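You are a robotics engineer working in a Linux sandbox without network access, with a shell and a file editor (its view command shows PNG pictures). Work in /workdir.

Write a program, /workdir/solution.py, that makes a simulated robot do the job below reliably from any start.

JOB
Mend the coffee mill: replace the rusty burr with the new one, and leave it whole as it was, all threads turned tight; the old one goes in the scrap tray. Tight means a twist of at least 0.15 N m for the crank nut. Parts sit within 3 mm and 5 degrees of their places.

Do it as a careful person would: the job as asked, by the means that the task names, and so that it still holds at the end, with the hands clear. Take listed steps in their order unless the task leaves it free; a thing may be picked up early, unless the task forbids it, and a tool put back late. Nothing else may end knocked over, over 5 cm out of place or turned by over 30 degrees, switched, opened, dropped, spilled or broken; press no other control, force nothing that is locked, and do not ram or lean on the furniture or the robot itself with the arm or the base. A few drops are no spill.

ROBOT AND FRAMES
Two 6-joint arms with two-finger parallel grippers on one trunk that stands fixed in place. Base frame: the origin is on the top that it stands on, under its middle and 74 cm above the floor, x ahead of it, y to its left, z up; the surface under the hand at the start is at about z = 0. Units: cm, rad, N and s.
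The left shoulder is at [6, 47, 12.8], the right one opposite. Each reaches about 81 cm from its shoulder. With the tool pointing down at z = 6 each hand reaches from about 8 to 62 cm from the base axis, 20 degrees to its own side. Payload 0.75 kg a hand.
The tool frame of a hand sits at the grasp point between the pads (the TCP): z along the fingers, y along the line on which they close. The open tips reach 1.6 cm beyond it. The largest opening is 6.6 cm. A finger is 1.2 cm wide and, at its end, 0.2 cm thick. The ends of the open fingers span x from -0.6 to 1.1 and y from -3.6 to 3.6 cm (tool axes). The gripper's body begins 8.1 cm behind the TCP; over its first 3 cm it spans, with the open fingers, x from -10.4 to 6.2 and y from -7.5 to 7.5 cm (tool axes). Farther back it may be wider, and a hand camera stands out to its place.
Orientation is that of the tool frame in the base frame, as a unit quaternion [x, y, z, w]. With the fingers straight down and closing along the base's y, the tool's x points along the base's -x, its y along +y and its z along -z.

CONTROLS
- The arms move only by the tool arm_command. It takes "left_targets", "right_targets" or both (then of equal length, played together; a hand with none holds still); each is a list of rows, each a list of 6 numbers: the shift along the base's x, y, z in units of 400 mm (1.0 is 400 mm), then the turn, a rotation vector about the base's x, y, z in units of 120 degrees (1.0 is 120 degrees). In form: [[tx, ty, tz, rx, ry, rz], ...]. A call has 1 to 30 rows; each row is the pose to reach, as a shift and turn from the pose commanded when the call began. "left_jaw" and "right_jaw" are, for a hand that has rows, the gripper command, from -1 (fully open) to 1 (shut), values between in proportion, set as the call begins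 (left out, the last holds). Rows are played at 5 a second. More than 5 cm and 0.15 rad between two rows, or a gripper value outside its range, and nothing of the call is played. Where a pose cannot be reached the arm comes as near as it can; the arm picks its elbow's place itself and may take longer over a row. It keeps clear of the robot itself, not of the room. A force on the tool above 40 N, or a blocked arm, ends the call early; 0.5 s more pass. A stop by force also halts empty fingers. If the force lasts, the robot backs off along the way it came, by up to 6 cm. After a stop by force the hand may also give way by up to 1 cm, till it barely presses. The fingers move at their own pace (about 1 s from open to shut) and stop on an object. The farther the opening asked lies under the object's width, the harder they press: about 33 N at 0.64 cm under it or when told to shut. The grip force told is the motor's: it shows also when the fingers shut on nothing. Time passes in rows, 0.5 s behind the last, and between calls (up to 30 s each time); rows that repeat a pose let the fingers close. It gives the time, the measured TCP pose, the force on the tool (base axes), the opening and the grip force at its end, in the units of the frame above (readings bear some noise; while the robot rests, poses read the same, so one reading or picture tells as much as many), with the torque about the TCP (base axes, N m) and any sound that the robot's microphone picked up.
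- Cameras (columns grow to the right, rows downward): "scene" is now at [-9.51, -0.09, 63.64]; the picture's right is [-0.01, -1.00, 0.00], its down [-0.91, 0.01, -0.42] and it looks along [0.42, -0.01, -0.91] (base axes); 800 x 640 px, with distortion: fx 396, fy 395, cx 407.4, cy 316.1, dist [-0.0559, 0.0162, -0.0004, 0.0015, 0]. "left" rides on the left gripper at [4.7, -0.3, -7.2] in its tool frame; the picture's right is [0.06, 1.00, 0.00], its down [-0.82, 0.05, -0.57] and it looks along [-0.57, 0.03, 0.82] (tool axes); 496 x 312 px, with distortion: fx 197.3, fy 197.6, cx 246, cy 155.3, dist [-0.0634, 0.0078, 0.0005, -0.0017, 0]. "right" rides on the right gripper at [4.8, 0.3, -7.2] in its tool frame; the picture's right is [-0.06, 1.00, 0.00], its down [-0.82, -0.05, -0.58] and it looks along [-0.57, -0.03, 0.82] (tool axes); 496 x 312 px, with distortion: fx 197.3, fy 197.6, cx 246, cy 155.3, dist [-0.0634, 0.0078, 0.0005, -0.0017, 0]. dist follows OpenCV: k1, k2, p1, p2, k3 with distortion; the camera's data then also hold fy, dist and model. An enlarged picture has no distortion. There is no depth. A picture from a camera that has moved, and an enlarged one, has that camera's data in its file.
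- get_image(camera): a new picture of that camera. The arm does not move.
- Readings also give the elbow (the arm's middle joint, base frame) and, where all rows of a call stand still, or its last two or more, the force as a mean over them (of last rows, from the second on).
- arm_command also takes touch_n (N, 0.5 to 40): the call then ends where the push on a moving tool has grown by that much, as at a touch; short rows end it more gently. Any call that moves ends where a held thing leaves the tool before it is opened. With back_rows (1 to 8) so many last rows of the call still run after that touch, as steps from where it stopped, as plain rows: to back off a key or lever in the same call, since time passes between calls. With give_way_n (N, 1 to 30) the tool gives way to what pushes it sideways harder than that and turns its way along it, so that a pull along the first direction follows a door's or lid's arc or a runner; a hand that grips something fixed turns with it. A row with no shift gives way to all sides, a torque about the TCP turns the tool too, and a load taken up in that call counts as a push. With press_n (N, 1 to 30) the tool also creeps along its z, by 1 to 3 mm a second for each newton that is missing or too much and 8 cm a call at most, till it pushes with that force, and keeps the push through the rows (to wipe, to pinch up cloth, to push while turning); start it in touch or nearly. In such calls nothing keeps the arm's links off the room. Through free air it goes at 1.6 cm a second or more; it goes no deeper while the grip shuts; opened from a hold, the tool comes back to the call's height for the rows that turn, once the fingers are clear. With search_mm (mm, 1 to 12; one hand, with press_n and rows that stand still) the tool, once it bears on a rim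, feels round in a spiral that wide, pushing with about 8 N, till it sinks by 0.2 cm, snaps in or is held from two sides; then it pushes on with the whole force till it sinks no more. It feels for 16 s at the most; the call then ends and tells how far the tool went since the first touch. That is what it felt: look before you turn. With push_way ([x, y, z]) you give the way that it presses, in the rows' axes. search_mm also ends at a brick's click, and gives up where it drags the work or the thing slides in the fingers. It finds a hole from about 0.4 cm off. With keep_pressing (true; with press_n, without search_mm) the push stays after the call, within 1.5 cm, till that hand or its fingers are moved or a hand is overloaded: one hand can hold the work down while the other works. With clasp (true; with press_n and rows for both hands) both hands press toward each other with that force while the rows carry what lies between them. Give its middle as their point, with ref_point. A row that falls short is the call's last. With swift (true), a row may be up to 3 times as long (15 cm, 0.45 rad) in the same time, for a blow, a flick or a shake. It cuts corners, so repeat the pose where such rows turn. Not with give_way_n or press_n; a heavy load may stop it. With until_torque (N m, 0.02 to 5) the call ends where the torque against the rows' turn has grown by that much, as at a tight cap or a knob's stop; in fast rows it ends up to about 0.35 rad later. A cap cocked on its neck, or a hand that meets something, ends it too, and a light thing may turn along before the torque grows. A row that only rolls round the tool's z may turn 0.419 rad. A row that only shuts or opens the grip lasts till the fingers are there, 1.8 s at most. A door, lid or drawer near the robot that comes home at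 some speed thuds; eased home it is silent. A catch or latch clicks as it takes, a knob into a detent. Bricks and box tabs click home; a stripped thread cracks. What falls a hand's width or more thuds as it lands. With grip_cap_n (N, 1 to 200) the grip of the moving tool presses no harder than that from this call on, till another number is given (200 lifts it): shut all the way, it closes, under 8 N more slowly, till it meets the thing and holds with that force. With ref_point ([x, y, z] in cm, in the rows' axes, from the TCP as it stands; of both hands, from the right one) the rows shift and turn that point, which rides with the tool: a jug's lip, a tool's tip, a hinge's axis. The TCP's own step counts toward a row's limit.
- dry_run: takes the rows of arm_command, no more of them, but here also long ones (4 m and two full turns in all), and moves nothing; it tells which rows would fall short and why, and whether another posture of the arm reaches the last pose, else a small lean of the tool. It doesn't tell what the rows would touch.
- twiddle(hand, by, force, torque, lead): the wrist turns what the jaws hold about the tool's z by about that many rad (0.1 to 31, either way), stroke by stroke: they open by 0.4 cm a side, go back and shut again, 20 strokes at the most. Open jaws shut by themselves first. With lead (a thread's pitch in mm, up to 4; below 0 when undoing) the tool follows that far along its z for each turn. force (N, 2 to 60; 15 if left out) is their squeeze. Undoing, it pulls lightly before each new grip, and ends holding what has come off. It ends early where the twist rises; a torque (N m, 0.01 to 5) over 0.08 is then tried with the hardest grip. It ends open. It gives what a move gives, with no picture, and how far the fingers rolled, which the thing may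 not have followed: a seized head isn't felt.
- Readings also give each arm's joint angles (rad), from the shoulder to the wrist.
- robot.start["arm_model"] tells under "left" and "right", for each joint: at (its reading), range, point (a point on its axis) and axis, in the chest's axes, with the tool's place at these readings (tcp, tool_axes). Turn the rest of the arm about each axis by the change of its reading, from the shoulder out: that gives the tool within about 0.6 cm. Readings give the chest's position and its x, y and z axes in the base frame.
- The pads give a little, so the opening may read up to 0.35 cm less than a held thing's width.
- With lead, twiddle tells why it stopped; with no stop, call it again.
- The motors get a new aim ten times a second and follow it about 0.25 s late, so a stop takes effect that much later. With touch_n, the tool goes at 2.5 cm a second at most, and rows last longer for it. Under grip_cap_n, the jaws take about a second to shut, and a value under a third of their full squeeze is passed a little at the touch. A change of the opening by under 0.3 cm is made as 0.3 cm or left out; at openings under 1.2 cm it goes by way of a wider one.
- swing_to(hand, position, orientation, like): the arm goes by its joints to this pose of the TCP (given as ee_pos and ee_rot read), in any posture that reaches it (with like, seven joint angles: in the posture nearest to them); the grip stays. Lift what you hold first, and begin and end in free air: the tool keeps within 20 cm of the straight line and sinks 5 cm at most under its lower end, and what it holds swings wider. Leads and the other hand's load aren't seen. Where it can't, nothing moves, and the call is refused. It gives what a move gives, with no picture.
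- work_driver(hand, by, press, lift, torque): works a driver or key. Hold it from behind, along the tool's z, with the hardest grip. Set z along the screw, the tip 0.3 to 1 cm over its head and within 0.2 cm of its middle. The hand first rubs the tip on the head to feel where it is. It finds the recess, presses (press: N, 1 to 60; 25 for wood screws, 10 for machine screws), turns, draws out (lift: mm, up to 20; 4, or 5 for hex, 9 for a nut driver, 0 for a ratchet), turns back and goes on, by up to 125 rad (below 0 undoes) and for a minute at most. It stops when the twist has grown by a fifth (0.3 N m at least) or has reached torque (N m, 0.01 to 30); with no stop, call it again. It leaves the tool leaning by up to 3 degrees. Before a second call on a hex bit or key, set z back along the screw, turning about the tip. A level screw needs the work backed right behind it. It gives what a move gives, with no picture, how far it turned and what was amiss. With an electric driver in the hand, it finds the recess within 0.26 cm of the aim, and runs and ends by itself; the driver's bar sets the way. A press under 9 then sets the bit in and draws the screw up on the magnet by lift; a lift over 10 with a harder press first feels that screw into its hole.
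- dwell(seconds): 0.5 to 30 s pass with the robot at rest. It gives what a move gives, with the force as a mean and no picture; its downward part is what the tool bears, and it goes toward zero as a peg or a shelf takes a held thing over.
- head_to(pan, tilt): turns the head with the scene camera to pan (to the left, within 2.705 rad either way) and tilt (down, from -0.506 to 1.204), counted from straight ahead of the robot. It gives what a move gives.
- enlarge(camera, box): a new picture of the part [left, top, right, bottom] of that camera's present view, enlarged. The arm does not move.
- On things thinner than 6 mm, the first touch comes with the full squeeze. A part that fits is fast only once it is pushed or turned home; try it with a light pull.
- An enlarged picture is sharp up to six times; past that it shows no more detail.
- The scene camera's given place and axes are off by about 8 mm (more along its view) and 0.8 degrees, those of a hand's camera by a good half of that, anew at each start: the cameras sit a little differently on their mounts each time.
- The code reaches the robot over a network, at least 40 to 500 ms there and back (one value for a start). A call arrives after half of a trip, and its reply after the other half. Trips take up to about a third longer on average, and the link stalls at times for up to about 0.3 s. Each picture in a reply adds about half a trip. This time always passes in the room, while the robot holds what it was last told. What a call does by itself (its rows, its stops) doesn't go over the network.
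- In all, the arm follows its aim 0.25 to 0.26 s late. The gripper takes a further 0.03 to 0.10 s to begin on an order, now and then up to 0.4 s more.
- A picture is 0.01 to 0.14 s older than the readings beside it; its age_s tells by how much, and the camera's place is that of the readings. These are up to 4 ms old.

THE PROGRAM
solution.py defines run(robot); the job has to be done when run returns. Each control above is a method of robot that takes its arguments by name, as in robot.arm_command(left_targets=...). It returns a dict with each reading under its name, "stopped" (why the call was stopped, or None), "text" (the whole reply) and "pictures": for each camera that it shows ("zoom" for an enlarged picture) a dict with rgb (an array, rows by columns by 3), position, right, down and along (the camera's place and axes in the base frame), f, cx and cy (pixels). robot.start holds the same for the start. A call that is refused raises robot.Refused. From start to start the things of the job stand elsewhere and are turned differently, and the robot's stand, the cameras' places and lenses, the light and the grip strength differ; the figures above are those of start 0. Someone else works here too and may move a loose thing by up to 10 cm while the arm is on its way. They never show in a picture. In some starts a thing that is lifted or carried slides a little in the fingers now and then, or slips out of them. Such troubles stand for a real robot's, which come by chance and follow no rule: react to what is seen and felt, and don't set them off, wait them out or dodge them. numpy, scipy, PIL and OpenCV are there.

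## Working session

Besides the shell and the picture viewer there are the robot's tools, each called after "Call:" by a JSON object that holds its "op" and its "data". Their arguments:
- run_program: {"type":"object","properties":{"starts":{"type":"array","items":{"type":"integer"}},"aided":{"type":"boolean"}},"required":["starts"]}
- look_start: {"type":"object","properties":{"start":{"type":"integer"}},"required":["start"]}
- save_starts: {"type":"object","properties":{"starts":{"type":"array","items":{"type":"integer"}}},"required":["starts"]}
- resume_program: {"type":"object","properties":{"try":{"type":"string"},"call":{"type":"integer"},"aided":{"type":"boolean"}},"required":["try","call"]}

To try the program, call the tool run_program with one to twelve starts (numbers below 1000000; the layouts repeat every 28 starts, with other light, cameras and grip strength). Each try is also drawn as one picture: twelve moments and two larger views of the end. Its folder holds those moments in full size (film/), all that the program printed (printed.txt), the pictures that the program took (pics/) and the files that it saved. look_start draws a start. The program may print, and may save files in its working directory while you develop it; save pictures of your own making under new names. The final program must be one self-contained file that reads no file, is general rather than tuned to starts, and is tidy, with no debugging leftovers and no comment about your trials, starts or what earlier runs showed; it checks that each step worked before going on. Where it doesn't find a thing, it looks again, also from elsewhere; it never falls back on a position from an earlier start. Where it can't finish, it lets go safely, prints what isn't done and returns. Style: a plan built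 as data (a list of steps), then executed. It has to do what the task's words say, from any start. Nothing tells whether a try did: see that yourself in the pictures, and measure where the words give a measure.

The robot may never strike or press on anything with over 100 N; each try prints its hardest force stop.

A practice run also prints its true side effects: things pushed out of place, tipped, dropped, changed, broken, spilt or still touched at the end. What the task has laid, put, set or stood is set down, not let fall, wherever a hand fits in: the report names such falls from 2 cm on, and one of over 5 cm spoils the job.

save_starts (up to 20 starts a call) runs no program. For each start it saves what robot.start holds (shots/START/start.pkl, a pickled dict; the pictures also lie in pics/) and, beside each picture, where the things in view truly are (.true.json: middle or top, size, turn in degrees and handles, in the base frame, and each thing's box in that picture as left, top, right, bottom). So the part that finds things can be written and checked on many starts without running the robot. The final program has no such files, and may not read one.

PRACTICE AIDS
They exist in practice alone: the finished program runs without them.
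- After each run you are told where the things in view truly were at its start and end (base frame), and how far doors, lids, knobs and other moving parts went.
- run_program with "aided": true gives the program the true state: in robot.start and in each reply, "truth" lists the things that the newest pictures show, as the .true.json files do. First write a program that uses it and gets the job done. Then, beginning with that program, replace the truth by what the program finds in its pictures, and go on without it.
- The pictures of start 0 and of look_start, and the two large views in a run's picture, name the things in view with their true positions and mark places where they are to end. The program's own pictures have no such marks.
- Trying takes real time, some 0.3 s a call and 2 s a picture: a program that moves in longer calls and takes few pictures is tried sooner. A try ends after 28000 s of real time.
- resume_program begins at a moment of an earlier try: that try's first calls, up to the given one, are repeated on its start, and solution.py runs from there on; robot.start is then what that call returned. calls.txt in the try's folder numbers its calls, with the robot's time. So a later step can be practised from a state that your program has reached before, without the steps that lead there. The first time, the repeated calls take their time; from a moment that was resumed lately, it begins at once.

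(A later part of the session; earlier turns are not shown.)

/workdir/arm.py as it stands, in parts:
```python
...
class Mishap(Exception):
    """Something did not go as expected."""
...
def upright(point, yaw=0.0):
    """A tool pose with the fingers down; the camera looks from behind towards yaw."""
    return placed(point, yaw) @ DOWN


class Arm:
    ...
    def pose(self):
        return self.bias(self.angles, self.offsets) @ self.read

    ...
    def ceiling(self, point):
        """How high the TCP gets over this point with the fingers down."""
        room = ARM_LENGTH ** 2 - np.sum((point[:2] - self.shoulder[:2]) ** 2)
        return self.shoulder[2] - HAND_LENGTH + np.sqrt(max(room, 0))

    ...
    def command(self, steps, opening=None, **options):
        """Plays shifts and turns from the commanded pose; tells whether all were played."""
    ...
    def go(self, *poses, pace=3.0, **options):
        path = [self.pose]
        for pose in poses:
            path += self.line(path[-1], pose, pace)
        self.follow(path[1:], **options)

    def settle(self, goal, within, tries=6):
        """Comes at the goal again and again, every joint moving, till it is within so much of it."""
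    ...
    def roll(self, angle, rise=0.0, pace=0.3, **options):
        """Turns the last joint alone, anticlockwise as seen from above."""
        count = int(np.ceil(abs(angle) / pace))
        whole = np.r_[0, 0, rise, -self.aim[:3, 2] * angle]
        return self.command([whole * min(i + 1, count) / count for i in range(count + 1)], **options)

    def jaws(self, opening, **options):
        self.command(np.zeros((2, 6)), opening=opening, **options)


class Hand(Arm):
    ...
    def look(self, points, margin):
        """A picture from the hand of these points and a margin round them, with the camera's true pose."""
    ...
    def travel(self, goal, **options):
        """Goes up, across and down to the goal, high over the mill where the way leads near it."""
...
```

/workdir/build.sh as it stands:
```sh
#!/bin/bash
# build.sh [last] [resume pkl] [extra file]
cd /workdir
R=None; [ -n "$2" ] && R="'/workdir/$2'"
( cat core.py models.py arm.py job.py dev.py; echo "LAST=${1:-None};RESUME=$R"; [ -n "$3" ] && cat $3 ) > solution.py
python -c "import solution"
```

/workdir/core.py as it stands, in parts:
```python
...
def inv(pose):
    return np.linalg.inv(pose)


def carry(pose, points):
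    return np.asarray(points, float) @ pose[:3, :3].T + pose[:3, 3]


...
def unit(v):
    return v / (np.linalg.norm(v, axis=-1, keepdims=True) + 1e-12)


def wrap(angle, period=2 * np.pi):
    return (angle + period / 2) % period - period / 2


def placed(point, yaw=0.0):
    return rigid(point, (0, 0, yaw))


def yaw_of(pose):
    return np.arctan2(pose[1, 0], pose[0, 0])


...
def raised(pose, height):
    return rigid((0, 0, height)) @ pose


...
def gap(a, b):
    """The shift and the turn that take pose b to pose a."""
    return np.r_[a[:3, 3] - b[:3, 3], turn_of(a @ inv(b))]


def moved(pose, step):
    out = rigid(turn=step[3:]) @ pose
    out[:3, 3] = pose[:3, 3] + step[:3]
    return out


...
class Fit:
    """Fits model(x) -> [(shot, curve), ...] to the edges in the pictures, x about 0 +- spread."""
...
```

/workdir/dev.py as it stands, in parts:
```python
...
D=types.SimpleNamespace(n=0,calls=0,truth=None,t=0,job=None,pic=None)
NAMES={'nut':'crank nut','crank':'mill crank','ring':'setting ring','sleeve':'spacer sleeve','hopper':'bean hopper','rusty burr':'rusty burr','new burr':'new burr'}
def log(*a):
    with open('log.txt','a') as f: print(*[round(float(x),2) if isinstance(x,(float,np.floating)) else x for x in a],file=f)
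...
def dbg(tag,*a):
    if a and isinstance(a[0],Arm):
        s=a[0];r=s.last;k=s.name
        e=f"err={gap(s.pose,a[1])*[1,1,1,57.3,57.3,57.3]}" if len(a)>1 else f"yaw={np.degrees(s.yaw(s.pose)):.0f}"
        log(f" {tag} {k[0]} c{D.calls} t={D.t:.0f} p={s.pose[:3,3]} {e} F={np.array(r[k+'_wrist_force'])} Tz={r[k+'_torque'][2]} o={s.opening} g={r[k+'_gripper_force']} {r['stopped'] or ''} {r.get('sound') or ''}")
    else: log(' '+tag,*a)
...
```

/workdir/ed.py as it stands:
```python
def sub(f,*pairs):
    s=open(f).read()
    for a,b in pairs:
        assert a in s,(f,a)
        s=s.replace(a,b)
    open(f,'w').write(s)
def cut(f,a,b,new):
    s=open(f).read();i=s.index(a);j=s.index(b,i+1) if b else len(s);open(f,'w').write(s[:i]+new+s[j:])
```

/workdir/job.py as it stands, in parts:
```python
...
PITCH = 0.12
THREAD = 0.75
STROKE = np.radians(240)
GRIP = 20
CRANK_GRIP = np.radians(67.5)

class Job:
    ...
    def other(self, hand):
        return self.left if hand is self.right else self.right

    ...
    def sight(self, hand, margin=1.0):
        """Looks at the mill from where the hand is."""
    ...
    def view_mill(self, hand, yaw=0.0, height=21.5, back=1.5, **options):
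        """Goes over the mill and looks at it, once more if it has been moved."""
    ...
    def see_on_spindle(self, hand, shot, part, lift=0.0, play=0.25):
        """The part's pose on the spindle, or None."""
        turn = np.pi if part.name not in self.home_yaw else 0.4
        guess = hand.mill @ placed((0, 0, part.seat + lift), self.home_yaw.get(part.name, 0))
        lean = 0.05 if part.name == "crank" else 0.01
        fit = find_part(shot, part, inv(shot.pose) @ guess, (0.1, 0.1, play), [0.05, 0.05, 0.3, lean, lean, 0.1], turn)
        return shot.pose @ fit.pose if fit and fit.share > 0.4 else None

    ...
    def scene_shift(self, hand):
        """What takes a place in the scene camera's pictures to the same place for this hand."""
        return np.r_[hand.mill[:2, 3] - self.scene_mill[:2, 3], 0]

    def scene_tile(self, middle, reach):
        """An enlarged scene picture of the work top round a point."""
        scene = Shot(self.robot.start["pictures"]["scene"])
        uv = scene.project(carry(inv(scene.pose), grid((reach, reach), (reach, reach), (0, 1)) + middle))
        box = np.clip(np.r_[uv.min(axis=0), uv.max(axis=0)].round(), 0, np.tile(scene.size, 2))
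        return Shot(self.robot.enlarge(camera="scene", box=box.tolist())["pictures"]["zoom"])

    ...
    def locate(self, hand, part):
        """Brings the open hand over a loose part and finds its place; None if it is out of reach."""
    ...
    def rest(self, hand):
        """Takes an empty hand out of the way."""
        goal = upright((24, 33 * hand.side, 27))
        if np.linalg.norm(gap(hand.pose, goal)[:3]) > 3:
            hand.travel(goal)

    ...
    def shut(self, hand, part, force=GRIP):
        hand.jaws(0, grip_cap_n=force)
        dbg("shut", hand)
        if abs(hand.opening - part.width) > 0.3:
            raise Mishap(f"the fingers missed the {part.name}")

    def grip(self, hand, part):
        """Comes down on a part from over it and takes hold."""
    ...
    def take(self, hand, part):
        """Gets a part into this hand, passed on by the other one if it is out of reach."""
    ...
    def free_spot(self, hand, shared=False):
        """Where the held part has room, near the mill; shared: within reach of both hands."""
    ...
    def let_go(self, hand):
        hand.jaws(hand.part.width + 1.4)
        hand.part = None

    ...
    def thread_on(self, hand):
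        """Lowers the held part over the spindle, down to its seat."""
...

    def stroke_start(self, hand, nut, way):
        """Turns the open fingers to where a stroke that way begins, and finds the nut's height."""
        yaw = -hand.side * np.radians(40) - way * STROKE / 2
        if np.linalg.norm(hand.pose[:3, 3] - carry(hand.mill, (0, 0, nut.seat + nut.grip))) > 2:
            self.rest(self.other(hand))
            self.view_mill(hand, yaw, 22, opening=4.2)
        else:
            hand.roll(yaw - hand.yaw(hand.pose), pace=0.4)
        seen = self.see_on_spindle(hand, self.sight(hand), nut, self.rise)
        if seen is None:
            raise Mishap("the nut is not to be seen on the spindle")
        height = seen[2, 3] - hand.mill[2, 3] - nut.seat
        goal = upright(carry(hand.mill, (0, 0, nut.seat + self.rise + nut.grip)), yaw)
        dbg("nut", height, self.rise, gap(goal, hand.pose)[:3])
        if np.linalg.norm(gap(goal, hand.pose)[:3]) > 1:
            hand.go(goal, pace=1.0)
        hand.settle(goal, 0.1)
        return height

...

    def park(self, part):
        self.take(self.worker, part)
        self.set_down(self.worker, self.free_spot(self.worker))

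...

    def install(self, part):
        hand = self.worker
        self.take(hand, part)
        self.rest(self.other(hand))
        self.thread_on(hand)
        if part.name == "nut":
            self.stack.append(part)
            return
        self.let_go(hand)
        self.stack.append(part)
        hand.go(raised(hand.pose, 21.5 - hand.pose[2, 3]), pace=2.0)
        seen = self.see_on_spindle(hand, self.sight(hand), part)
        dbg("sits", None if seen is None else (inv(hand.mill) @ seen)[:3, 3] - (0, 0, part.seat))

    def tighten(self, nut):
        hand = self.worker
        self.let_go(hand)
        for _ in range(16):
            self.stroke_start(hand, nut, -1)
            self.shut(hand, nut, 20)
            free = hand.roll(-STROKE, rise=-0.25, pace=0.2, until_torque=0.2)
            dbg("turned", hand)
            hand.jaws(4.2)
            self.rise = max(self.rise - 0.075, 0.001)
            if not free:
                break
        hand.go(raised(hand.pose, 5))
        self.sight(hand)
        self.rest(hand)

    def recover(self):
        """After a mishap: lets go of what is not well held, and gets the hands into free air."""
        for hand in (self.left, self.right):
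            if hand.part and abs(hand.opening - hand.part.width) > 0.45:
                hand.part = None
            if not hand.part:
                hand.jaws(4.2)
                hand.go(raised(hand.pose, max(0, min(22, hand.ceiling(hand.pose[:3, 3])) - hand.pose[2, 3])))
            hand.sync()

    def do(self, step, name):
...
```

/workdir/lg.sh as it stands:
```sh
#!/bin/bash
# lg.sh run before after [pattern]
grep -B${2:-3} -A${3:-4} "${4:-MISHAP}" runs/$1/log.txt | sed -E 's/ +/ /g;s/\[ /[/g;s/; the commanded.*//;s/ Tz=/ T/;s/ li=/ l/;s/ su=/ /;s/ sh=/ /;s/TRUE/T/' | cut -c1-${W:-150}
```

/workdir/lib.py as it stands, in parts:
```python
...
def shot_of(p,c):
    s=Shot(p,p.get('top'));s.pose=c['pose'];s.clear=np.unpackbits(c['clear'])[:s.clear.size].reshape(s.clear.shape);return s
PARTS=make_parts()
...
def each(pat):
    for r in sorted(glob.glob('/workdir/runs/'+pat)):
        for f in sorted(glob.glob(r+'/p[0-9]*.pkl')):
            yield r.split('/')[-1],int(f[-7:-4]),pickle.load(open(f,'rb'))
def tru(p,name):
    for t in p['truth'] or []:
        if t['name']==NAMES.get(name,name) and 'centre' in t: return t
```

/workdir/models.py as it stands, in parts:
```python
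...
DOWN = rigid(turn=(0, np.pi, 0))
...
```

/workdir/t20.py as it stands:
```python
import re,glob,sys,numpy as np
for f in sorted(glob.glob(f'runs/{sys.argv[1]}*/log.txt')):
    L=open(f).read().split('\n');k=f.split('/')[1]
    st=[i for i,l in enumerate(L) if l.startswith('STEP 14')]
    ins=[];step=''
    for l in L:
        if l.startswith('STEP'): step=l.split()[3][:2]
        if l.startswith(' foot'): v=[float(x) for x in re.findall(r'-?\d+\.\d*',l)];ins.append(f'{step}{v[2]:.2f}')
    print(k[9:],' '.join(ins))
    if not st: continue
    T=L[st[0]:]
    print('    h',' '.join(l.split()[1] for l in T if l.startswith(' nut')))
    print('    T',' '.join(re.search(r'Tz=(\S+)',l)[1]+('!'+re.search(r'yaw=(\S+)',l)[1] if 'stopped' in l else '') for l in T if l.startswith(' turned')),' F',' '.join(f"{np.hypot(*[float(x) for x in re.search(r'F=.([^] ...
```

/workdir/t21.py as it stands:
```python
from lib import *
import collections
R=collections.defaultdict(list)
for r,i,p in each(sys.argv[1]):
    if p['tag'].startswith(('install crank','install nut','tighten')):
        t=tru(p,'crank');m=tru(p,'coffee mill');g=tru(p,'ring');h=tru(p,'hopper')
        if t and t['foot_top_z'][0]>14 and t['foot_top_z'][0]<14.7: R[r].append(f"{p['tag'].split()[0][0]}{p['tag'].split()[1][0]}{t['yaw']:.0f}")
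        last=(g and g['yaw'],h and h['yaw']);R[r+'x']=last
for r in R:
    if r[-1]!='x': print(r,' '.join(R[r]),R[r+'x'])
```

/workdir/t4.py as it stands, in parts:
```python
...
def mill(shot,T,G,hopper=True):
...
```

```bash
cd /workdir && python t19.py '023_*' | tail -30; cat t19.py
```

```text
11 scrap rusty burr r 48 zt3.80 z3.87 x0.14 -1/0 o1.74 | 50 zt3.75 z3.97 x0.06 -0/1 o1.74 | 58 zt7.90 z3.60 x0.02 1/0 o1.77 | 60 zt5.65 z3.56 x0.05 1/0 o1.77
13 install new burr l 59 zt3.68 z3.72 x0.15 -1/0 o1.74 | 60 zt3.74 z3.95 x0.14 -1/1 o1.73 | 62 zt3.67 z3.93 x0.17 -1/1 o1.73 | 63 zt3.74 z4.00 x0.09 -1/1 o1.73
2 park crank l 27 zt1.94 z2.09 x-0.16 2/4 o2.20 | 29 zt1.95 z1.82 x0.08 -1/3 o2.20
2 install hopper l 64 zt5.22 z5.18 x0.09 -1/0 o1.75 | 65 zt5.18 z5.21 x-0.06 1/1 o1.75 | 67 zt5.14 z5.21 x-0.13 2/1 o1.75 | 68 zt5.20 z5.22 x-0.19 2/1 o1.75
2 install crank l 85 zt1.95 z2.16 x0.05 2/3 o2.20 | 86 zt1.60 z2.09 x0.11 1/3 o2.20 | 88 zt1.67 z2.11 x0.09 1/2 o2.20 | 89 zt1.74 z1.77 x0.36 -2/2 o2.20 | 90 zt1.89 z1.98 x0.23 -1/3 o2.20
2 install nut l 93 zt2.09 z2.15 x0.04 1/0 o2.47 | 94 zt1.94 z2.16 x0.03 1/1 o2.47 | 96 zt2.04 z2.20 x-0.02 3/1 o2.47 | 97 zt1.88 z2.00 x-0.02 5/0 o2.43
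3 park crank l 26 zt1.98 z2.10 x-0.07 1/4 o2.20 | 33 zt1.92 z1.80 x0.15 -2/3 o2.20 | 35 zt2.08 z2.02 x-0.04 0/5 o2.20
3 park hopper l 48 zt5.15 z5.12 x-0.15 1/1 o1.78 | 50 zt5.63 z5.60 x-0.12 1/1 o1.75
3 scrap rusty burr l 53 zt3.52 z3.62 x0.10 -0/0 o1.75 | 55 zt3.61 z3.82 x-0.10 1/1 o1.75
3 install nut l 100 zt2.07 z2.17 x0.07 1/0 o2.48 | 101 zt2.11 z2.19 x0.05 2/1 o2.45 | 103 zt2.02 z2.20 x0.04 2/2 o2.45 | 104 zt2.07 z2.23 x-0.03 4/0 o2.42
4 scrap rusty burr l 49 zt3.67 z3.61 x0.07 1/0 o1.74 | 51 zt3.71 z3.90 x-0.15 1/0 o1.74
5 scrap rusty burr l 52 zt3.84 z3.84 x0.16 0/1 o1.74 | 54 zt3.96 z4.08 x0.00 0/1 o1.74
6 scrap rusty burr r 47 zt3.84 z3.81 x0.02 1/0 o1.74 | 49 zt3.87 z4.03 x-0.03 -1/1 o1.74
6 scrap rusty burr l 52 zt3.72 z3.83 x0.17 0/0 o1.74 | 54 zt3.94 z4.11 x-0.05 1/1 o1.74
7 scrap rusty burr l 46 zt3.60 z3.61 x0.21 1/0 o1.73 | 48 zt3.53 z3.94 x-0.06 2/1 o1.73
7 install crank l 84 zt1.92 z1.82 x0.23 -3/3 o2.18 | 85 zt1.96 z1.79 x0.27 -4/3 o2.18 | 87 zt2.04 z1.79 x0.28 -4/5 o2.18 | 88 zt1.65 z1.93 x0.09 -5/1 o2.18 | 89 zt1.76 z1.78 x0.23 -7/0 o2.18
8 scrap rusty burr r 46 zt3.51 z3.48 x0.08 1/0 o1.73 | 48 zt3.52 z3.70 x-0.06 0/1 o1.73
8 install new burr r 56 zt3.93 z3.98 x0.04 -1/1 o1.70 | 57 zt3.75 z4.02 x0.04 -1/1 o1.70 | 59 zt3.75 z4.02 x0.03 -1/1 o1.70 | 60 zt3.74 z4.04 x-0.16 3/5 o1.62 | 61 zt3.75 z3.96 x-0.15 4/1 o1.62
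9 park ring l 31 zt1.56 z1.60 x0.11 -0/0 o3.71 | 39 zt1.88 z1.87 x0.03 0/180 o3.71 | 41 zt2.05 z2.04 x0.03 0/180 o3.71
9 park hopper l 49 zt5.15 z5.13 x0.02 1/0 o1.76 | 51 zt5.58 z5.49 x0.04 0/1 o1.76
9 install new burr l 65 zt3.61 z3.83 x0.24 -1/0 o1.73 | 66 zt3.60 z3.86 x0.24 -1/1 o1.73 | 68 zt3.60 z3.86 x0.23 -1/1 o1.73 | 69 zt3.65 z3.80 x0.14 2/5 o1.70 | 70 zt3.58 z3.66 x0.25 3/7 o1.63
9 install crank l 96 zt1.91 z1.99 x0.07 -1/3 o2.18 | 97 zt1.97 z2.10 x0.01 1/3 o2.18 | 99 zt1.88 z2.10 x0.00 2/1 o2.18 | 100 zt1.83 z2.09 x-0.01 2/1 o2.18
9 install nut l 103 zt1.96 z2.01 x0.05 1/0 o2.34 | 104 zt2.03 z2.35 x-0.06 1/4 o2.34 | 106 zt2.06 z2.19 x0.08 0/4 o2.34 | 107 zt2.00 z2.34 x-0.04 1/4 o2.34 | 108 zt2.06 z2.20 x0.07 0/4 o2.34 | 109 zt2.05 z2.23 x0.01 3/0 o2.34
nut 45 0.12 0.06 [-0.01  0.34]
crank 45 0.16 0.16 [-0.25  0.49]
ring 47 0.04 0.03 [-0.02  0.12]
sleeve 46 -0.01 0.04 [-0.07  0.07]
hopper 46 0.02 0.04 [-0.08  0.1 ]
rusty burr 17 0.09 0.09 [-0.1   0.24]
new burr 42 0.21 0.08 [-0.08  0.3 ]
from lib import *
import collections
seq=collections.OrderedDict()
for r,i,p in each(sys.argv[1]):
    for c in p['calls']:
        if c['kind']=='held' and c['fit'] is not None:
            t=tru(p,c['part']);tcp=c['pose']@inv(c['mount']);Q=c['mount']@c['fit']
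            if t: seq.setdefault((r,p['tag'],c['part']),[]).append((i,tcp[2,3]-t['centre'][2]+PARTS[c['part']].hull()[:,2].max()/2,Q[2,3],Q[0,3],np.degrees(Q[0,2]),np.degrees(Q[1,2]),t['tilt'],p['hand']['opening']))
E=collections.defaultdict(list)
for k,v in seq.items():
    v=np.array(v);hi=v[1:] if 'install' in k[1] else v[:1]
    E[k[2]]+=list(hi[:,2]-hi[:,1])
    if np.ptp(v[:,2])>.2 or np.ptp(v[:,3])>.2 or np.ptp(v[:,4])>3: print(k[0][9:],k[1],' | '.join(f'{a[0]:.0f} zt{a[1]:.2f} z{a[2]:.2f} x{a[3]:.2f} {a[4]:.0f}/{a[6]:.0f} o{a[7]:.2f}' for a in v))
for k,v in E.items(): print(k,len(v),np.median(v).round(2),np.std(v).round(2),np.percentile(v,[0,100]))
```

```bash
cd /workdir && cat > t22.py <<'EOF'
from lib import *
import collections
R=collections.defaultdict(list)
for r,i,p in each(sys.argv[1]):
    for k,c in enumerate(p['calls']):
        if c['kind']=='part' and k and p['calls'][k-1]['kind']=='mill' and not p['tag'].startswith(('unscrew','tighten')):
            m=p['calls'][k-1]['fit'];t=tru(p,c['part'])
            if c['fit'] is None: print(r,i,c['part'],'NONE');continue
            s=shot_of(p,c);f=Fit(lambda x:[(s,k) for k in PARTS[c['part']].outline(c['fit'])],[1e-4],reaches=(2,))
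            Q=inv(m)@c['fit'];per=PARTS[c['part']].period or 1e-9
            R[(p['tag'].split()[0],c['part'])].append((Q[2,3]-PARTS[c['part']].seat,np.degrees(wrap(yaw_of(Q)-np.radians((t['yaw'] if t else np.nan)-90),per)),f.share))
for k,v in R.items():
    v=np.array(v);print(k,'\n  z',v[:,0],'\n  sh',v[:,2]); 
    if PARTS[k[1]].period: print('  yaw',v[:,1].round(1))
EOF
python t22.py '023_*'; python t20.py 023 | head -30
```

```text
('park', 'nut') 
  z [0.74 0.75 0.74 0.89 0.88 0.82 0.77 0.8  0.73 0.75 0.83 0.78] 
  sh [0.82 0.83 0.82 0.81 0.81 0.82 0.8  0.82 0.81 0.83 0.82 0.85]
('park', 'crank') 
  z [ 0.08  0.1  -0.1   0.08  0.16  0.13  0.05  0.2  -0.1   0.12  0.11  0.1 ] 
  sh [0.7  0.69 0.69 0.64 0.62 0.67 0.71 0.67 0.71 0.67 0.64 0.64]
  yaw [-1.2 -1.2 -0.5 -0.2 -0.4 -0.4  0.3  0.9 -0.5  0.1  0.7 -0.7]
('park', 'ring') 
  z [-0.1  -0.04 -0.1   0.05  0.01 -0.02 -0.14 -0.12 -0.14 -0.03 -0.05 -0.11] 
  sh [0.72 0.72 0.74 0.75 0.7  0.71 0.74 0.7  0.7  0.72 0.71 0.74]
  yaw [ 0.1  0.   0.1  0.5  0.3  0.2  0.2  0.1 -0.1  0.4 -0.1  0.3]
('park', 'sleeve') 
  z [0.12 0.22 0.18 0.24 0.24 0.17 0.06 0.11 0.09 0.17 0.14 0.15] 
  sh [0.78 0.78 0.8  0.79 0.74 0.82 0.83 0.76 0.83 0.8  0.8  0.79]
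('park', 'hopper') 
  z [-0.05  0.07  0.    0.05 -0.01 -0.07 -0.02  0.02 -0.06  0.06 -0.03 -0.06] 
  sh [0.68 0.65 0.68 0.64 0.61 0.67 0.73 0.66 0.71 0.7  0.67 0.68]
  yaw [-0.2  0.3 -0.   0.4 -0.2 -0.   0.   0.1  0.1  0.2 -0.1 -0.2]
('scrap', 'rusty burr') 
  z [-0.23  0.   -0.16 -0.05 -0.09  0.05  0.01 -0.04 -0.2  -0.13 -0.08 -0.03] 
  sh [0.55 0.56 0.58 0.55 0.51 0.61 0.63 0.56 0.57 0.59 0.58 0.59]
('install', 'new burr') 
  z [ 0.05 -0.04 -0.02  0.02  0.05 -0.07  0.01 -0.03 -0.07  0.06  0.05] 
  sh [0.63 0.65 0.62 0.59 0.65 0.72 0.67 0.66 0.7  0.63 0.65]
  yaw [-0.5  0.1  0.2 -0.3 -0.1  0.  -0.9 -0.1 -0.  -1.  -0.8]
('install', 'hopper') 
  z [ 0.02  0.06 -0.    0.01  0.05  0.07  0.07  0.09  0.04  0.06  0.05] 
  sh [0.68 0.66 0.63 0.64 0.68 0.72 0.64 0.72 0.67 0.64 0.68]
  yaw [ 0.5  0.  -0.2  0.1  0.5 -0.3  0.6 -0.2  0.1 -0.  -0.2]
('install', 'sleeve') 
  z [0.2  0.12 0.24 0.25 0.08 0.07 0.24 0.08 0.19 0.18 0.1 ] 
  sh [0.79 0.81 0.78 0.73 0.8  0.85 0.77 0.85 0.81 0.82 0.81]
('install', 'ring') 
  z [-0.04 -0.09 -0.09 -0.03 -0.13 -0.15 -0.1  -0.11 -0.13 -0.09 -0.16] 
  sh [0.72 0.71 0.71 0.7  0.72 0.71 0.71 0.7  0.74 0.71 0.7 ]
  yaw [-0.  -0.  -0.1  0.3  0.3 -0.2  0.2  0.1 -0.4 -0.1  0.3]
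('install', 'crank') 
  z [-0.07  0.18  0.16  0.16  0.15  0.12  0.02  0.    0.14  0.16] 
  sh [0.65 0.62 0.68 0.66 0.69 0.62 0.65 0.65 0.61 0.65]
  yaw [-0.9  0.7 -1.1 -0.5 -0.6  0.2  0.3 -0.5  0.1 -0.2]
1 ne16.33 ho16.40 sl16.57 ri16.23 cr16.43 nu16.60
    h 0.77 0.69 0.67 0.58 0.47 0.35 0.29 0.23 0.09 0.04
    T 0.09 0.02 0.0 0.02 0.04 0.06 0.02 0.1 0.05 -0.21!100  F 1 3 1 5 10 6 4 3 3 8
10 ne16.42 ho15.99 sl16.42 ri16.33 cr16.48 nu16.56
    h 0.79 0.65 0.56 0.53 0.45 0.37 0.23 0.2 0.09 0.01
    T 0.07 0.06 0.06 0.05 0.05 0.07 0.07 0.05 0.0 -0.22!72  F 7 2 19 10 22 4 8 8 20 6
11 
13 ne16.43 ho16.23 sl16.67 sl16.12 ri16.19 cr16.50 nu16.58
    h 0.74 0.7 0.57 0.48 0.44 0.34 0.21 0.15 0.07 0.07
    T 0.05 0.06 0.02 0.05 0.04 0.05 0.05 0.05 0.09 -0.35!1  F 2 11 3 5 1 4 3 3 3 5
2 ne16.23 ho16.39 sl16.49 ri16.45 cr16.68 cr15.69 nu16.54
    h 0.81 0.68 0.58 0.48 0.47 0.35 0.22 0.12 0.07 0.05
    T 0.05 0.04 0.05 0.03 0.01 0.06 0.07 0.03 0.03 -0.28!11  F 4 4 6 2 5 8 13 8 2 1
3 ne16.42 ho16.58 sl16.49 ri16.56 cr16.58 nu16.48
    h 0.77 0.64 0.57 0.48 0.44 0.33 0.22 0.24 0.1 0.07
    T 0.07 0.0 0.04 0.06 0.08 0.06 0.07 0.06 0.05 0.0!13  F 8 3 11 6 10 5 6 9 6 2
4 ne16.43 ho16.18 sl16.40 ri16.31
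5 ne16.83 ne15.97 ho16.74 ho16.02 sl16.54 ri16.63 ri16.12 cr16.84 cr16.37 nu16.77
    h 0.75 0.73 0.61 0.55 0.45 0.36 0.32 0.23 0.08 0.03
    T 0.05 0.1 0.03 -0.01 0.01 0.04 0.05 0.05 0.06 -0.28!23  F 7 2 10 12 14 1 10 7 3 4
6 ne16.30 ho16.56 sl16.59 ri16.28 cr16.38 nu16.53
    h 0.7 0.63 0.62 0.53 0.43 0.32 0.23 0.19 0.07 -0.02
    T 0.03 0.07 0.04 0.05 0.03 0.09 0.05 0.05 0.0 -0.21!49  F 1 0 9 2 7 3 1 5 2 5
7 ne16.14 ho16.17 sl16.46 ri16.41 cr16.92 cr16.48 nu16.54
    h 0.78 0.71 0.61 0.49 0.4 0.37 0.23 0.16 0.07 0.08
    T 0.03 0.04 0.06 0.01 -0.01 0.05 0.08 0.04 0.06 -0.11!-8  F 7 10 3 1 3 9 10 2 6 6
8 ne16.59 ne15.98 ho16.34 sl16.46 ri16.43 cr15.92 nu16.86 nu16.56
    h 0.71 0.64 0.64 0.48 0.38 0.3 0.23 0.18 0.08 -0.04
    T 0.04 0.07 0.03 0.03 0.05 0.06 0.04 0.06 0.04 0.0!17  F 5 11 8 5 5 5 3 11 16 10
9 ne16.64 ne16.22 ho16.25 sl16.15 ri16.44 cr16.35 nu16.47
```

```bash
cd /workdir && python - <<'EOF'
from ed import *
cut('job.py','    def stroke_start(','    def park(','''    def stroke(self, hand, nut, way, **options):
        """Takes hold of the nut and turns it that way (1 undoes); tells whether it ran free to the end."""
        yaw = -hand.side * np.radians(40) - way * STROKE / 2
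        if np.linalg.norm(hand.pose[:3, 3] - carry(hand.mill, (0, 0, nut.seat + nut.grip))) > 2:
            self.rest(self.other(hand))
            self.view_mill(hand, yaw, 22, opening=4.2)
        else:
            hand.roll(yaw - hand.yaw(hand.pose), pace=0.4)
        self.rise += 0.3 * (self.nut_height(hand, nut) - self.rise)
        goal = upright(carry(hand.mill, (0, 0, nut.seat + self.rise + nut.grip)), yaw)
        if np.linalg.norm(gap(goal, hand.pose)[:3]) > 1:
            hand.go(goal, pace=1.0)
        hand.settle(goal, 0.1)
        self.shut(hand, nut, 20)
        free = hand.roll(way * STROKE, rise=0.08 if way > 0 else -0.25, **options)
        dbg("turned", hand)
        hand.jaws(4.2)
        self.rise += way * PITCH * STROKE / (2 * np.pi) * free
        return free

    def nut_height(self, hand, nut):
        """How far over its seat the nut is seen to be."""
        seen = self.see_on_spindle(hand, self.sight(hand), nut, self.rise)
        if seen is None:
            raise Mishap("the nut is not to be seen on the spindle")
        dbg("nut", seen[2, 3] - hand.mill[2, 3] - nut.seat, self.rise)
        return seen[2, 3] - hand.mill[2, 3] - nut.seat

    def pull_tight(self, hand, nut):
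        """Creeps on with the hardest grip; gives the twist reached beyond the wrist's friction."""
        def creep():
            hand.roll(-0.04)
            return hand.last[hand.name + "_torque"][2]

        hand.roll(-hand.side * np.radians(10) - hand.yaw(hand.pose), pace=0.4)
        hand.settle(upright(carry(hand.mill, (0, 0, nut.seat + nut.grip)), hand.yaw(hand.pose)), 0.1)
        friction = np.mean([creep() for _ in range(6)][2:])
        self.shut(hand, nut, 200)
        readings, best = [friction], 0.0
        for _ in range(24):
            readings.append(creep())
            twist = np.mean(readings[-2:]) - friction
            best = max(best, twist)
            if best > 1.7 * TIGHT or (best > 1.3 * TIGHT and twist < best - 0.08):
                break
        dbg("twist", friction, best, np.array(readings), hand.opening)
        hand.jaws(4.2)
        return best

    def unscrew(self, nut):
        for _ in range(18):
            self.stroke(self.worker, nut, 1)
            if self.rise > THREAD + 0.07:
                self.rise = THREAD
                return
        raise Mishap("the nut does not come up")

''')
cut('job.py','    def install(','    def recover(','''    def install(self, part):
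        hand = self.worker
        if part not in self.stack:
            self.take(hand, part)
            self.rest(self.other(hand))
            self.thread_on(hand)
            self.let_go(hand)
            self.stack.append(part)
        if part.name != "nut":
            self.check_seat(hand, part)

    def check_seat(self, hand, part):
        """Sees that the part sits at its height on the spindle, and turns it to how it stood before."""
        for _ in range(4):
            hand.go(raised(hand.pose, 21.5 - hand.pose[2, 3]), pace=2.0)
            seen = self.see_on_spindle(hand, self.sight(hand), part, play=0.6)
            if seen is None:
                raise Mishap(f"the {part.name} is not to be seen on the spindle")
            seat = inv(hand.mill) @ seen
            wrong = wrap(yaw_of(seat) - self.home_yaw[part.name], part.period) if part.period and part.name in self.home_yaw else 0
            dbg("sits", seat[2, 3] - part.seat, np.degrees(wrong))
            if seat[2, 3] < part.seat + 0.35 and abs(wrong) < 0.035:
                return
            part.place = hand.mill @ placed((0, 0, max(seat[2, 3] - 0.2, part.seat)), yaw_of(seat))
            self.grip(hand, part)
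            hand.roll(-wrong, rise=part.seat - part.place[2, 3])
            self.let_go(hand)
        raise Mishap(f"the {part.name} does not sit well")

    def tighten(self, nut):
        hand = self.worker
        for _ in range(20):
            free = self.stroke(hand, nut, -1, pace=0.2, until_torque=0.17)
            if (not free or self.rise < -0.15) and self.pull_tight(hand, nut) > 1.3 * TIGHT:
                break
        else:
            raise Mishap("the nut does not come tight")
        hand.go(raised(hand.pose, 3))
        if self.nut_height(hand, nut) > 0.3:
            raise Mishap("the nut binds before it is down")
        self.rest(hand)

''')
sub('job.py',('GRIP = 20\n','TIGHT = 0.15\nGRIP = 200\n'))
EOF
./build.sh 15
```

```text
(no output)
```

Call:
{"op": "run_program", "data": {"starts": [0,3,4,9], "aided": true}}

```text
start 0: the program ran to its end; ended at 824 s after 451 calls; force stops 0; side effects: none; picture: runs/026_start0/film.png
truly, at the start (base frame, cm): coffee mill middle [14.5, -5.0, 8.6], turned 90.0 degrees; new burr middle [22.8, -38.3, 1.9], turned 80.0 degrees; bean hopper middle [14.5, -5.0, 10.1], turned 90.0 degrees; setting ring middle [14.5, -5.0, 14.0], turned 90.0 degrees; mill crank middle [14.5, -2.8, 16.0], turned 90.0 degrees; crank nut middle [14.5, -5.0, 16.7], turned 90.0 degrees; rusty burr middle [14.5, -5.0, 8.8], turned 90.0 degrees; scrap tray top [25.3, 27.7, 0.4], turned 75.0 degrees; scrap tray middle [25.3, 27.7, 1.3], turned 75.0 degrees; spares tray middle [25.5, -38.5, 0.8], turned 99.0 degrees
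truly, at the end (base frame, cm): coffee mill middle [14.5, -5.1, 8.6], turned 92.0 degrees; new burr middle [14.5, -5.1, 8.8], turned 92.0 degrees; bean hopper middle [14.4, -5.1, 10.1], turned 92.0 degrees; setting ring middle [14.5, -5.1, 14.0], turned 91.0 degrees; mill crank middle [14.7, -2.9, 16.0], turned 85.0 degrees; crank nut middle [14.5, -5.1, 16.7], turned 36.0 degrees; rusty burr middle [24.4, 26.8, 1.9], turned 95.0 degrees; scrap tray top [25.3, 27.7, 0.4], turned 75.0 degrees; scrap tray middle [25.3, 27.7, 1.3], turned 75.0 degrees; spares tray middle [25.5, -38.5, 0.8], turned 99.0 degrees
unscrew nut: stopped in row 7 (right hand): the held thing left the tool; the commanded pose is now the measured one
install nut: the nut does not go over the spindle

start 3: the program ran to its end; ended at 763 s after 436 calls; force stops 0; side effects: none; picture: runs/026_start3/film.png
truly, at the start (base frame, cm): coffee mill middle [19.5, 5.0, 8.6], turned 90.0 degrees; new burr middle [36.1, -28.7, 1.5], turned 145.0 degrees; bean hopper middle [19.5, 5.0, 10.1], turned 90.0 degrees; setting ring middle [19.5, 5.0, 14.0], turned 90.0 degrees; mill crank middle [19.5, 7.2, 16.0], turned 90.0 degrees; crank nut middle [19.5, 5.0, 16.7], turned 90.0 degrees; rusty burr middle [19.5, 5.0, 8.8], turned 90.0 degrees; scrap tray top [23.4, 38.1, 0.4], turned 84.0 degrees; scrap tray middle [23.4, 38.1, 1.3], turned 84.0 degrees; spares tray middle [20.8, -26.8, 0.8], turned 74.0 degrees
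truly, at the end (base frame, cm): coffee mill middle [19.5, 5.0, 8.6], turned 90.0 degrees; new burr middle [19.5, 5.0, 8.8], turned 155.0 degrees; bean hopper middle [19.5, 5.0, 10.1], turned 89.0 degrees; setting ring middle [19.5, 5.0, 14.0], turned 89.0 degrees; mill crank middle [19.6, 7.2, 16.0], turned 88.0 degrees; crank nut middle [19.5, 5.0, 16.7], turned -146.0 degrees; rusty burr middle [22.3, 37.4, 1.9], turned 90.0 degrees; scrap tray top [23.4, 38.1, 0.4], turned 84.0 degrees; scrap tray middle [23.4, 38.1, 1.3], turned 84.0 degrees; spares tray middle [20.8, -26.8, 0.8], turned 74.0 degrees
install new burr: stopped in row 5 (right hand): the held thing left the tool; the commanded pose is now the measured one

start 4: the program ran to its end; ended at 962 s after 440 calls; force stops 0; side effects: none; picture: runs/026_start4/film.png
truly, at the start (base frame, cm): coffee mill middle [14.5, 5.0, 8.6], turned 90.0 degrees; new burr middle [21.5, -34.6, 1.9], turned -39.0 degrees; bean hopper middle [14.5, 5.0, 10.1], turned 90.0 degrees; setting ring middle [14.5, 5.0, 14.0], turned 90.0 degrees; mill crank middle [14.5, 7.2, 16.0], turned 90.0 degrees; crank nut middle [14.5, 5.0, 16.7], turned 90.0 degrees; rusty burr middle [14.5, 5.0, 8.8], turned 90.0 degrees; scrap tray top [29.6, 33.6, 0.4], turned 81.0 degrees; scrap tray middle [29.6, 33.6, 1.3], turned 81.0 degrees; spares tray middle [19.8, -30.1, 0.8], turned 83.0 degrees
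truly, at the end (base frame, cm): coffee mill middle [14.5, 5.0, 8.6], turned 90.0 degrees; new burr middle [14.5, 4.9, 8.8], turned -30.0 degrees; bean hopper middle [14.5, 4.9, 10.1], turned 89.0 degrees; setting ring middle [14.5, 4.9, 14.0], turned 88.0 degrees; mill crank middle [14.6, 7.2, 16.0], turned 87.0 degrees; crank nut middle [14.5, 5.0, 16.7], turned 121.0 degrees; rusty burr middle [30.0, 33.2, 1.9], turned 89.0 degrees; scrap tray top [29.6, 33.6, 0.4], turned 81.0 degrees; scrap tray middle [29.6, 33.6, 1.3], turned 81.0 degrees; spares tray middle [19.8, -30.2, 0.8], turned 82.0 degrees
park crank: the crank sits badly in the fingers
install new burr: stopped in row 5 (right hand): the held thing left the tool; the commanded pose is now the measured one
install crank: the mill is not where it was

start 9: the program ran to its end; ended at 438 s after 220 calls; force stops 0; side effects: none; picture: runs/026_start9/film.png
truly, at the start (base frame, cm): coffee mill middle [14.5, 5.0, 8.6], turned 90.0 degrees; new burr middle [17.2, -35.6, 1.5], turned 176.0 degrees; bean hopper middle [14.5, 5.0, 10.1], turned 90.0 degrees; setting ring middle [14.5, 5.0, 14.0], turned 90.0 degrees; mill crank middle [14.5, 7.2, 16.0], turned 90.0 degrees; crank nut middle [14.5, 5.0, 16.7], turned 90.0 degrees; rusty burr middle [14.5, 5.0, 8.8], turned 90.0 degrees; scrap tray top [25.8, 35.6, 0.4], turned 81.0 degrees; scrap tray middle [25.8, 35.6, 1.3], turned 81.0 degrees; spares tray middle [19.9, -24.8, 0.8], turned 81.0 degrees
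truly, at the end (base frame, cm): coffee mill middle [14.5, 5.0, 8.6], turned 90.0 degrees; new burr middle [17.2, -35.6, 1.5], turned 176.0 degrees; bean hopper middle [30.5, 19.5, 2.8], turned 89.0 degrees; spacer sleeve middle [29.5, 10.7, 0.9], turned 90.0 degrees; setting ring middle [21.7, 19.1, 0.5], turned 89.0 degrees; mill crank middle [5.5, 19.1, 1.5], turned -179.0 degrees; crank nut middle [14.5, 19.2, 0.9], turned -67.0 degrees; rusty burr middle [26.1, 35.7, 1.9], turned 89.0 degrees; scrap tray top [25.8, 35.6, 0.4], turned 81.0 degrees; spares tray middle [19.9, -24.8, 0.8], turned 81.0 degrees; scrap tray middle [25.8, 35.6, 1.3], turned 81.0 degrees
install new burr: the fingers do not get round the new burr
install new burr: the fingers do not get round the new burr
install new burr: the fingers do not get round the new burr
```

```bash
cd /workdir; for s in 0 3 4 9; do echo == $s; grep -E "twist|sits|MISHAP|TEXT" runs/026_start$s/log.txt | sed -E 's/ +/ /g;s/; the commanded.*//' | cut -c1-190 | tr '\n' '|'; echo; done; python t21.py '026_*'; W=130 ./lg.sh 026_start0 4 3 "MISHAP unscrew"; W=150 ./lg.sh 026_start9 5 0 "MISHAP" | head -14
```

```text
== 0
 MISHAP unscrew nut stopped in row 7 (right hand): the held thing left the tool| sits -0.07 0.0| sits 0.07 0.62| sits 0.01 0.0| sits -0.12 -0.2| sits -0.07 -1.05| MISHAP install nut the nut does not go over the spindle| twist 0.02 0.27 [0.02 0.27 0.31] 2.44|
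== 3
 MISHAP install new burr stopped in row 5 (right hand): the held thing left the tool| sits -0.03 0.0| sits 0.04 -0.92| sits 0.14 0.0| sits -0.11 0.14| sits 0.15 -0.32| twist 0.01 0.27 [ 0.01 -0.01 0.09 0.23 0.28 0.26] 2.31|
== 4
 MISHAP park crank the crank sits badly in the fingers| MISHAP install new burr stopped in row 5 (right hand): the held thing left the tool| sits -0.16 0.0| sits 0.05 -0.51| sits 0.03 0.0| sits -0.16 -0.3| MISHAP install crank the mill is not where it was| sits 0.13 -1.0| twist 0.05 0.28 [ 0.05 -0.04 0. 0.17 0.24 0.33 0.32] 2.3|
== 9
 TEXT 190 right hand out of reach, approached as far as the arm can: row 3 (row 3: the arm would meet the robot's body; short by 0.7 cm and 0.0 rad)| TEXT 191 right hand out of reach, approached as far as the arm can: row 1 (row 1: the arm would meet the robot's body; short by 0.6 cm and 0.017 rad)| MISHAP install new burr the fingers do not get round the new burr| TEXT 202 right hand out of reach, approached as far as the arm can: row 4 (row 4: the arm would meet the robot's body; short by 0.6 cm and 0.0 rad)| TEXT 203 right hand out of reach, approached as far as the arm can: row 1 (row 1: the arm would meet the robot's body; short by 0.7 cm and 0.017 rad)| MISHAP install new burr the fingers do not get round the new burr| TEXT 213 right hand out of reach, approached as far as the arm can: row 3 (row 3: the arm would meet the robot's body; short by 0.5 cm and 0.0 rad)| TEXT 214 right hand out of reach, approached as far as the arm can: row 1 (row 1: the arm would meet the robot's body; short by 0.6 cm and 0.017 rad)| MISHAP install new burr the fingers do not get round the new burr|
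026_start0 ic88 in88 in88 in88 in88 in88 in88 in88 in88 in88 in88 in87 tn87 tn87 tn87 tn87 tn87 tn87 tn87 tn87 tn87 tn86 tn85 (91.0, 92.0)
026_start3 ic90 in90 in90 in90 in90 in90 in90 in90 tn90 tn90 tn90 tn90 tn90 tn90 tn90 tn90 tn90 tn89 tn88 (89.0, 89.0)
026_start4 ic90 in90 in90 in90 in90 in90 in90 tn90 tn89 tn89 tn89 tn89 tn89 tn89 tn89 tn89 tn89 tn87 (88.0, 89.0)
 p19 mill r 0.75 50 d=[0.01 -0.02 0.01 0.01 0.01 0.03] at=[14.77 -5.24 0. ] -0.3 T [14.5, -5.0, 8.6] y90 t0 z0.0
 p19 see nut 0.76 63 l1.00 [14.77 -5.31 16.56] [0.1 -0.1 -0.3] T [14.5, -5.0, 17.5] y-133 t0 z16.6
 nut 0.68 0.73
 shut r c94 t=195 p=[14.9 -5.22 18.56] yaw=-80 F=[2.7 6.3 3. ] T0.06 o=2.33 g=19.1 
 MISHAP unscrew nut stopped in row 7 (right hand): the held thing left the tool
 p20 mill r FAIL 0.59 73 d=[-0.02 -0.06 -0.03 -0.1 -0. 0.79] at=[14.77 -5.24 0. ] -0.3 T [14.5, -5.2, 8.6] y92 t0 z0.0
 p20 mill r SHIFTED 0.72 92 d=[0.01 -0.12 -0. 0.08 0.05 1.48] at=[14.78 -5.37 -0. ] 1.1 T [14.5, -5.2, 8.6] y92 t0 z0.0
 p21 mill r 0.73 94 d=[0. -0.01 -0. 0.07 0.06 0.01] at=[14.78 -5.38 -0. ] 1.2 T [14.5, -5.2, 8.6] y92 t0 z0.0
STEP 8 install new burr call=184 t=382 pics=48
 p49 see new burr 0.75 96 l0.95 [16.43 -35.4 -0.25] [0.8 0.3 -3.7] T [17.2, -35.6, 1.5] y176 t0 z0.0
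 TEXT 190 right hand out of reach, approached as far as the arm can: row 3 (row 3: the arm would meet the robot's body; short by 0.7 cm and 0.0 rad)
 TEXT 191 right hand out of reach, approached as far as the arm can: row 1 (row 1: the arm would meet the robot's body; short by 0.6 cm and 0.017 rad)
 at r c191 t=395 p=[16.57 -35.42 4.23] err=[-0.01 -0.01 0.73 0.1 -0.09 -0.43] F=[0.5 -0.6 5.7] T-0.04 o=3.39 g=0.0 
 MISHAP install new burr the fingers do not get round the new burr
 p50 see new burr 0.81 104 l0.89 [16.4 -35.39 -0.31] [0.9 0.2 -4. ] T [17.2, -35.6, 1.5] y176 t0 z0.0
 TEXT 202 right hand out of reach, approached as far as the arm can: row 4 (row 4: the arm would meet the robot's body; short by 0.6 cm and 0.0 rad)
 TEXT 203 right hand out of reach, approached as far as the arm can: row 1 (row 1: the arm would meet the robot's body; short by 0.7 cm and 0.017 rad)
 at r c203 t=413 p=[16.6 -35.29 4.17] err=[0.05 0.11 0.73 0.07 -0.09 -0.17] F=[-0.1 -1. 7. ] T-0.09 o=3.39 g=0.1 
 MISHAP install new burr the fingers do not get round the new burr
 p51 see new burr 0.81 103 l0.96 [16.43 -35.38 -0.33] [0.9 0.2 -3.9] T [17.2, -35.6, 1.5] y176 t0 z0.0
 TEXT 213 right hand out of reach, approached as far as the arm can: row 3 (row 3: the arm would meet the robot's body; short by 0.5 cm and 0.0 rad)
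 TEXT 214 right hand out of reach, approached as far as the arm can: row 1 (row 1: the arm would meet the robot's body; short by 0.6 cm and 0.017 rad)
```

```bash
cd /workdir && cat > x2.py <<'EOF'

RNG=np.random.default_rng(int(time.time()*1000)%100000)
def truth_of(name):
    for t in D.truth or []:
        if t['name']==NAMES[name] and 'centre' in t: return t
def drops(self,part,hand=None):
    hand=hand or self.worker
    self.take(hand,part)
    spot=self.free_spot(hand)
    for k,h in enumerate((7,12,16,12,5)):
        yaw=hand.side*np.pi/2 if part.name=='crank' else yaw_of(DOWN@hand.hold)
        goal=raised(placed(spot,yaw)@inv(hand.hold),h)
        goal[2,3]=min(goal[2,3],hand.ceiling(goal[:3,3]))
        hand.travel(goal)
        if k>=3:
            out=unit(np.r_[goal[:2,3]-hand.shoulder[:2],0]);hand.go(moved(goal,np.r_[0,0,0,np.cross(out,(0,0,1))*(0.5 if k==3 else 0.95)]))
        d=RNG.normal(size=3)*(1.0,1.0,1.0)
        try: hand.command([np.r_[d*i/3,0,0,0] for i in range(1,4)],opening=part.width+0.5)
        except Mishap: pass
        hand.part=None;hand.jaws(4.2);hand.go(upright(hand.pose[:3,3]+(0,0,3),hand.yaw(goal)))
        self.rest(hand);self.robot.get_image(camera='scene');t=truth_of(part.name)
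        log('DROP',part.name,h,k,spot[:2],t and (t['centre'],t['yaw'],t['tilt'],t['foot_top_z']))
        part.place=None
        if t is None: return
        c=np.array(t['centre']);c[2]=0
        up=t['tilt']<10 or (t['tilt']>170 and part.name in('nut','ring','sleeve'))
        if not up or k==4:
            D.step='lying '+part.name
            self.scene_tile(c-self.scene_shift(hand)*0,19);self.scene_tile(c,8)
            c=c+self.scene_shift(hand)
            if hand.ceiling(c)>12:
                for y,z in ((0,7.5),(-hand.side*1.2,11)):
                    hand.travel(upright(c+(0,0,z),y));hand.look(np.array([c+(0,0,1)]),part.radius+5)
            self.rest(hand)
            return
        a=np.radians(t['yaw']-90)
        part.place=placed(c+self.scene_shift(hand)-(part.name=='crank')*2.25*np.array([-np.sin(a),np.cos(a),0]),a)
        try:
            if self.locate(hand,part) is None: return
            self.take(hand,part)
        except Mishap as m:
            log('LOST',m);self.recover();part.place=None;return
Job.park=drops
def scrap(self,part):
    drops(self,part);drops(self,self.parts['new burr'],self.right)
Job.scrap=scrap
EOF
./build.sh 8 "" x2.py
```

```text
(no output)
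```

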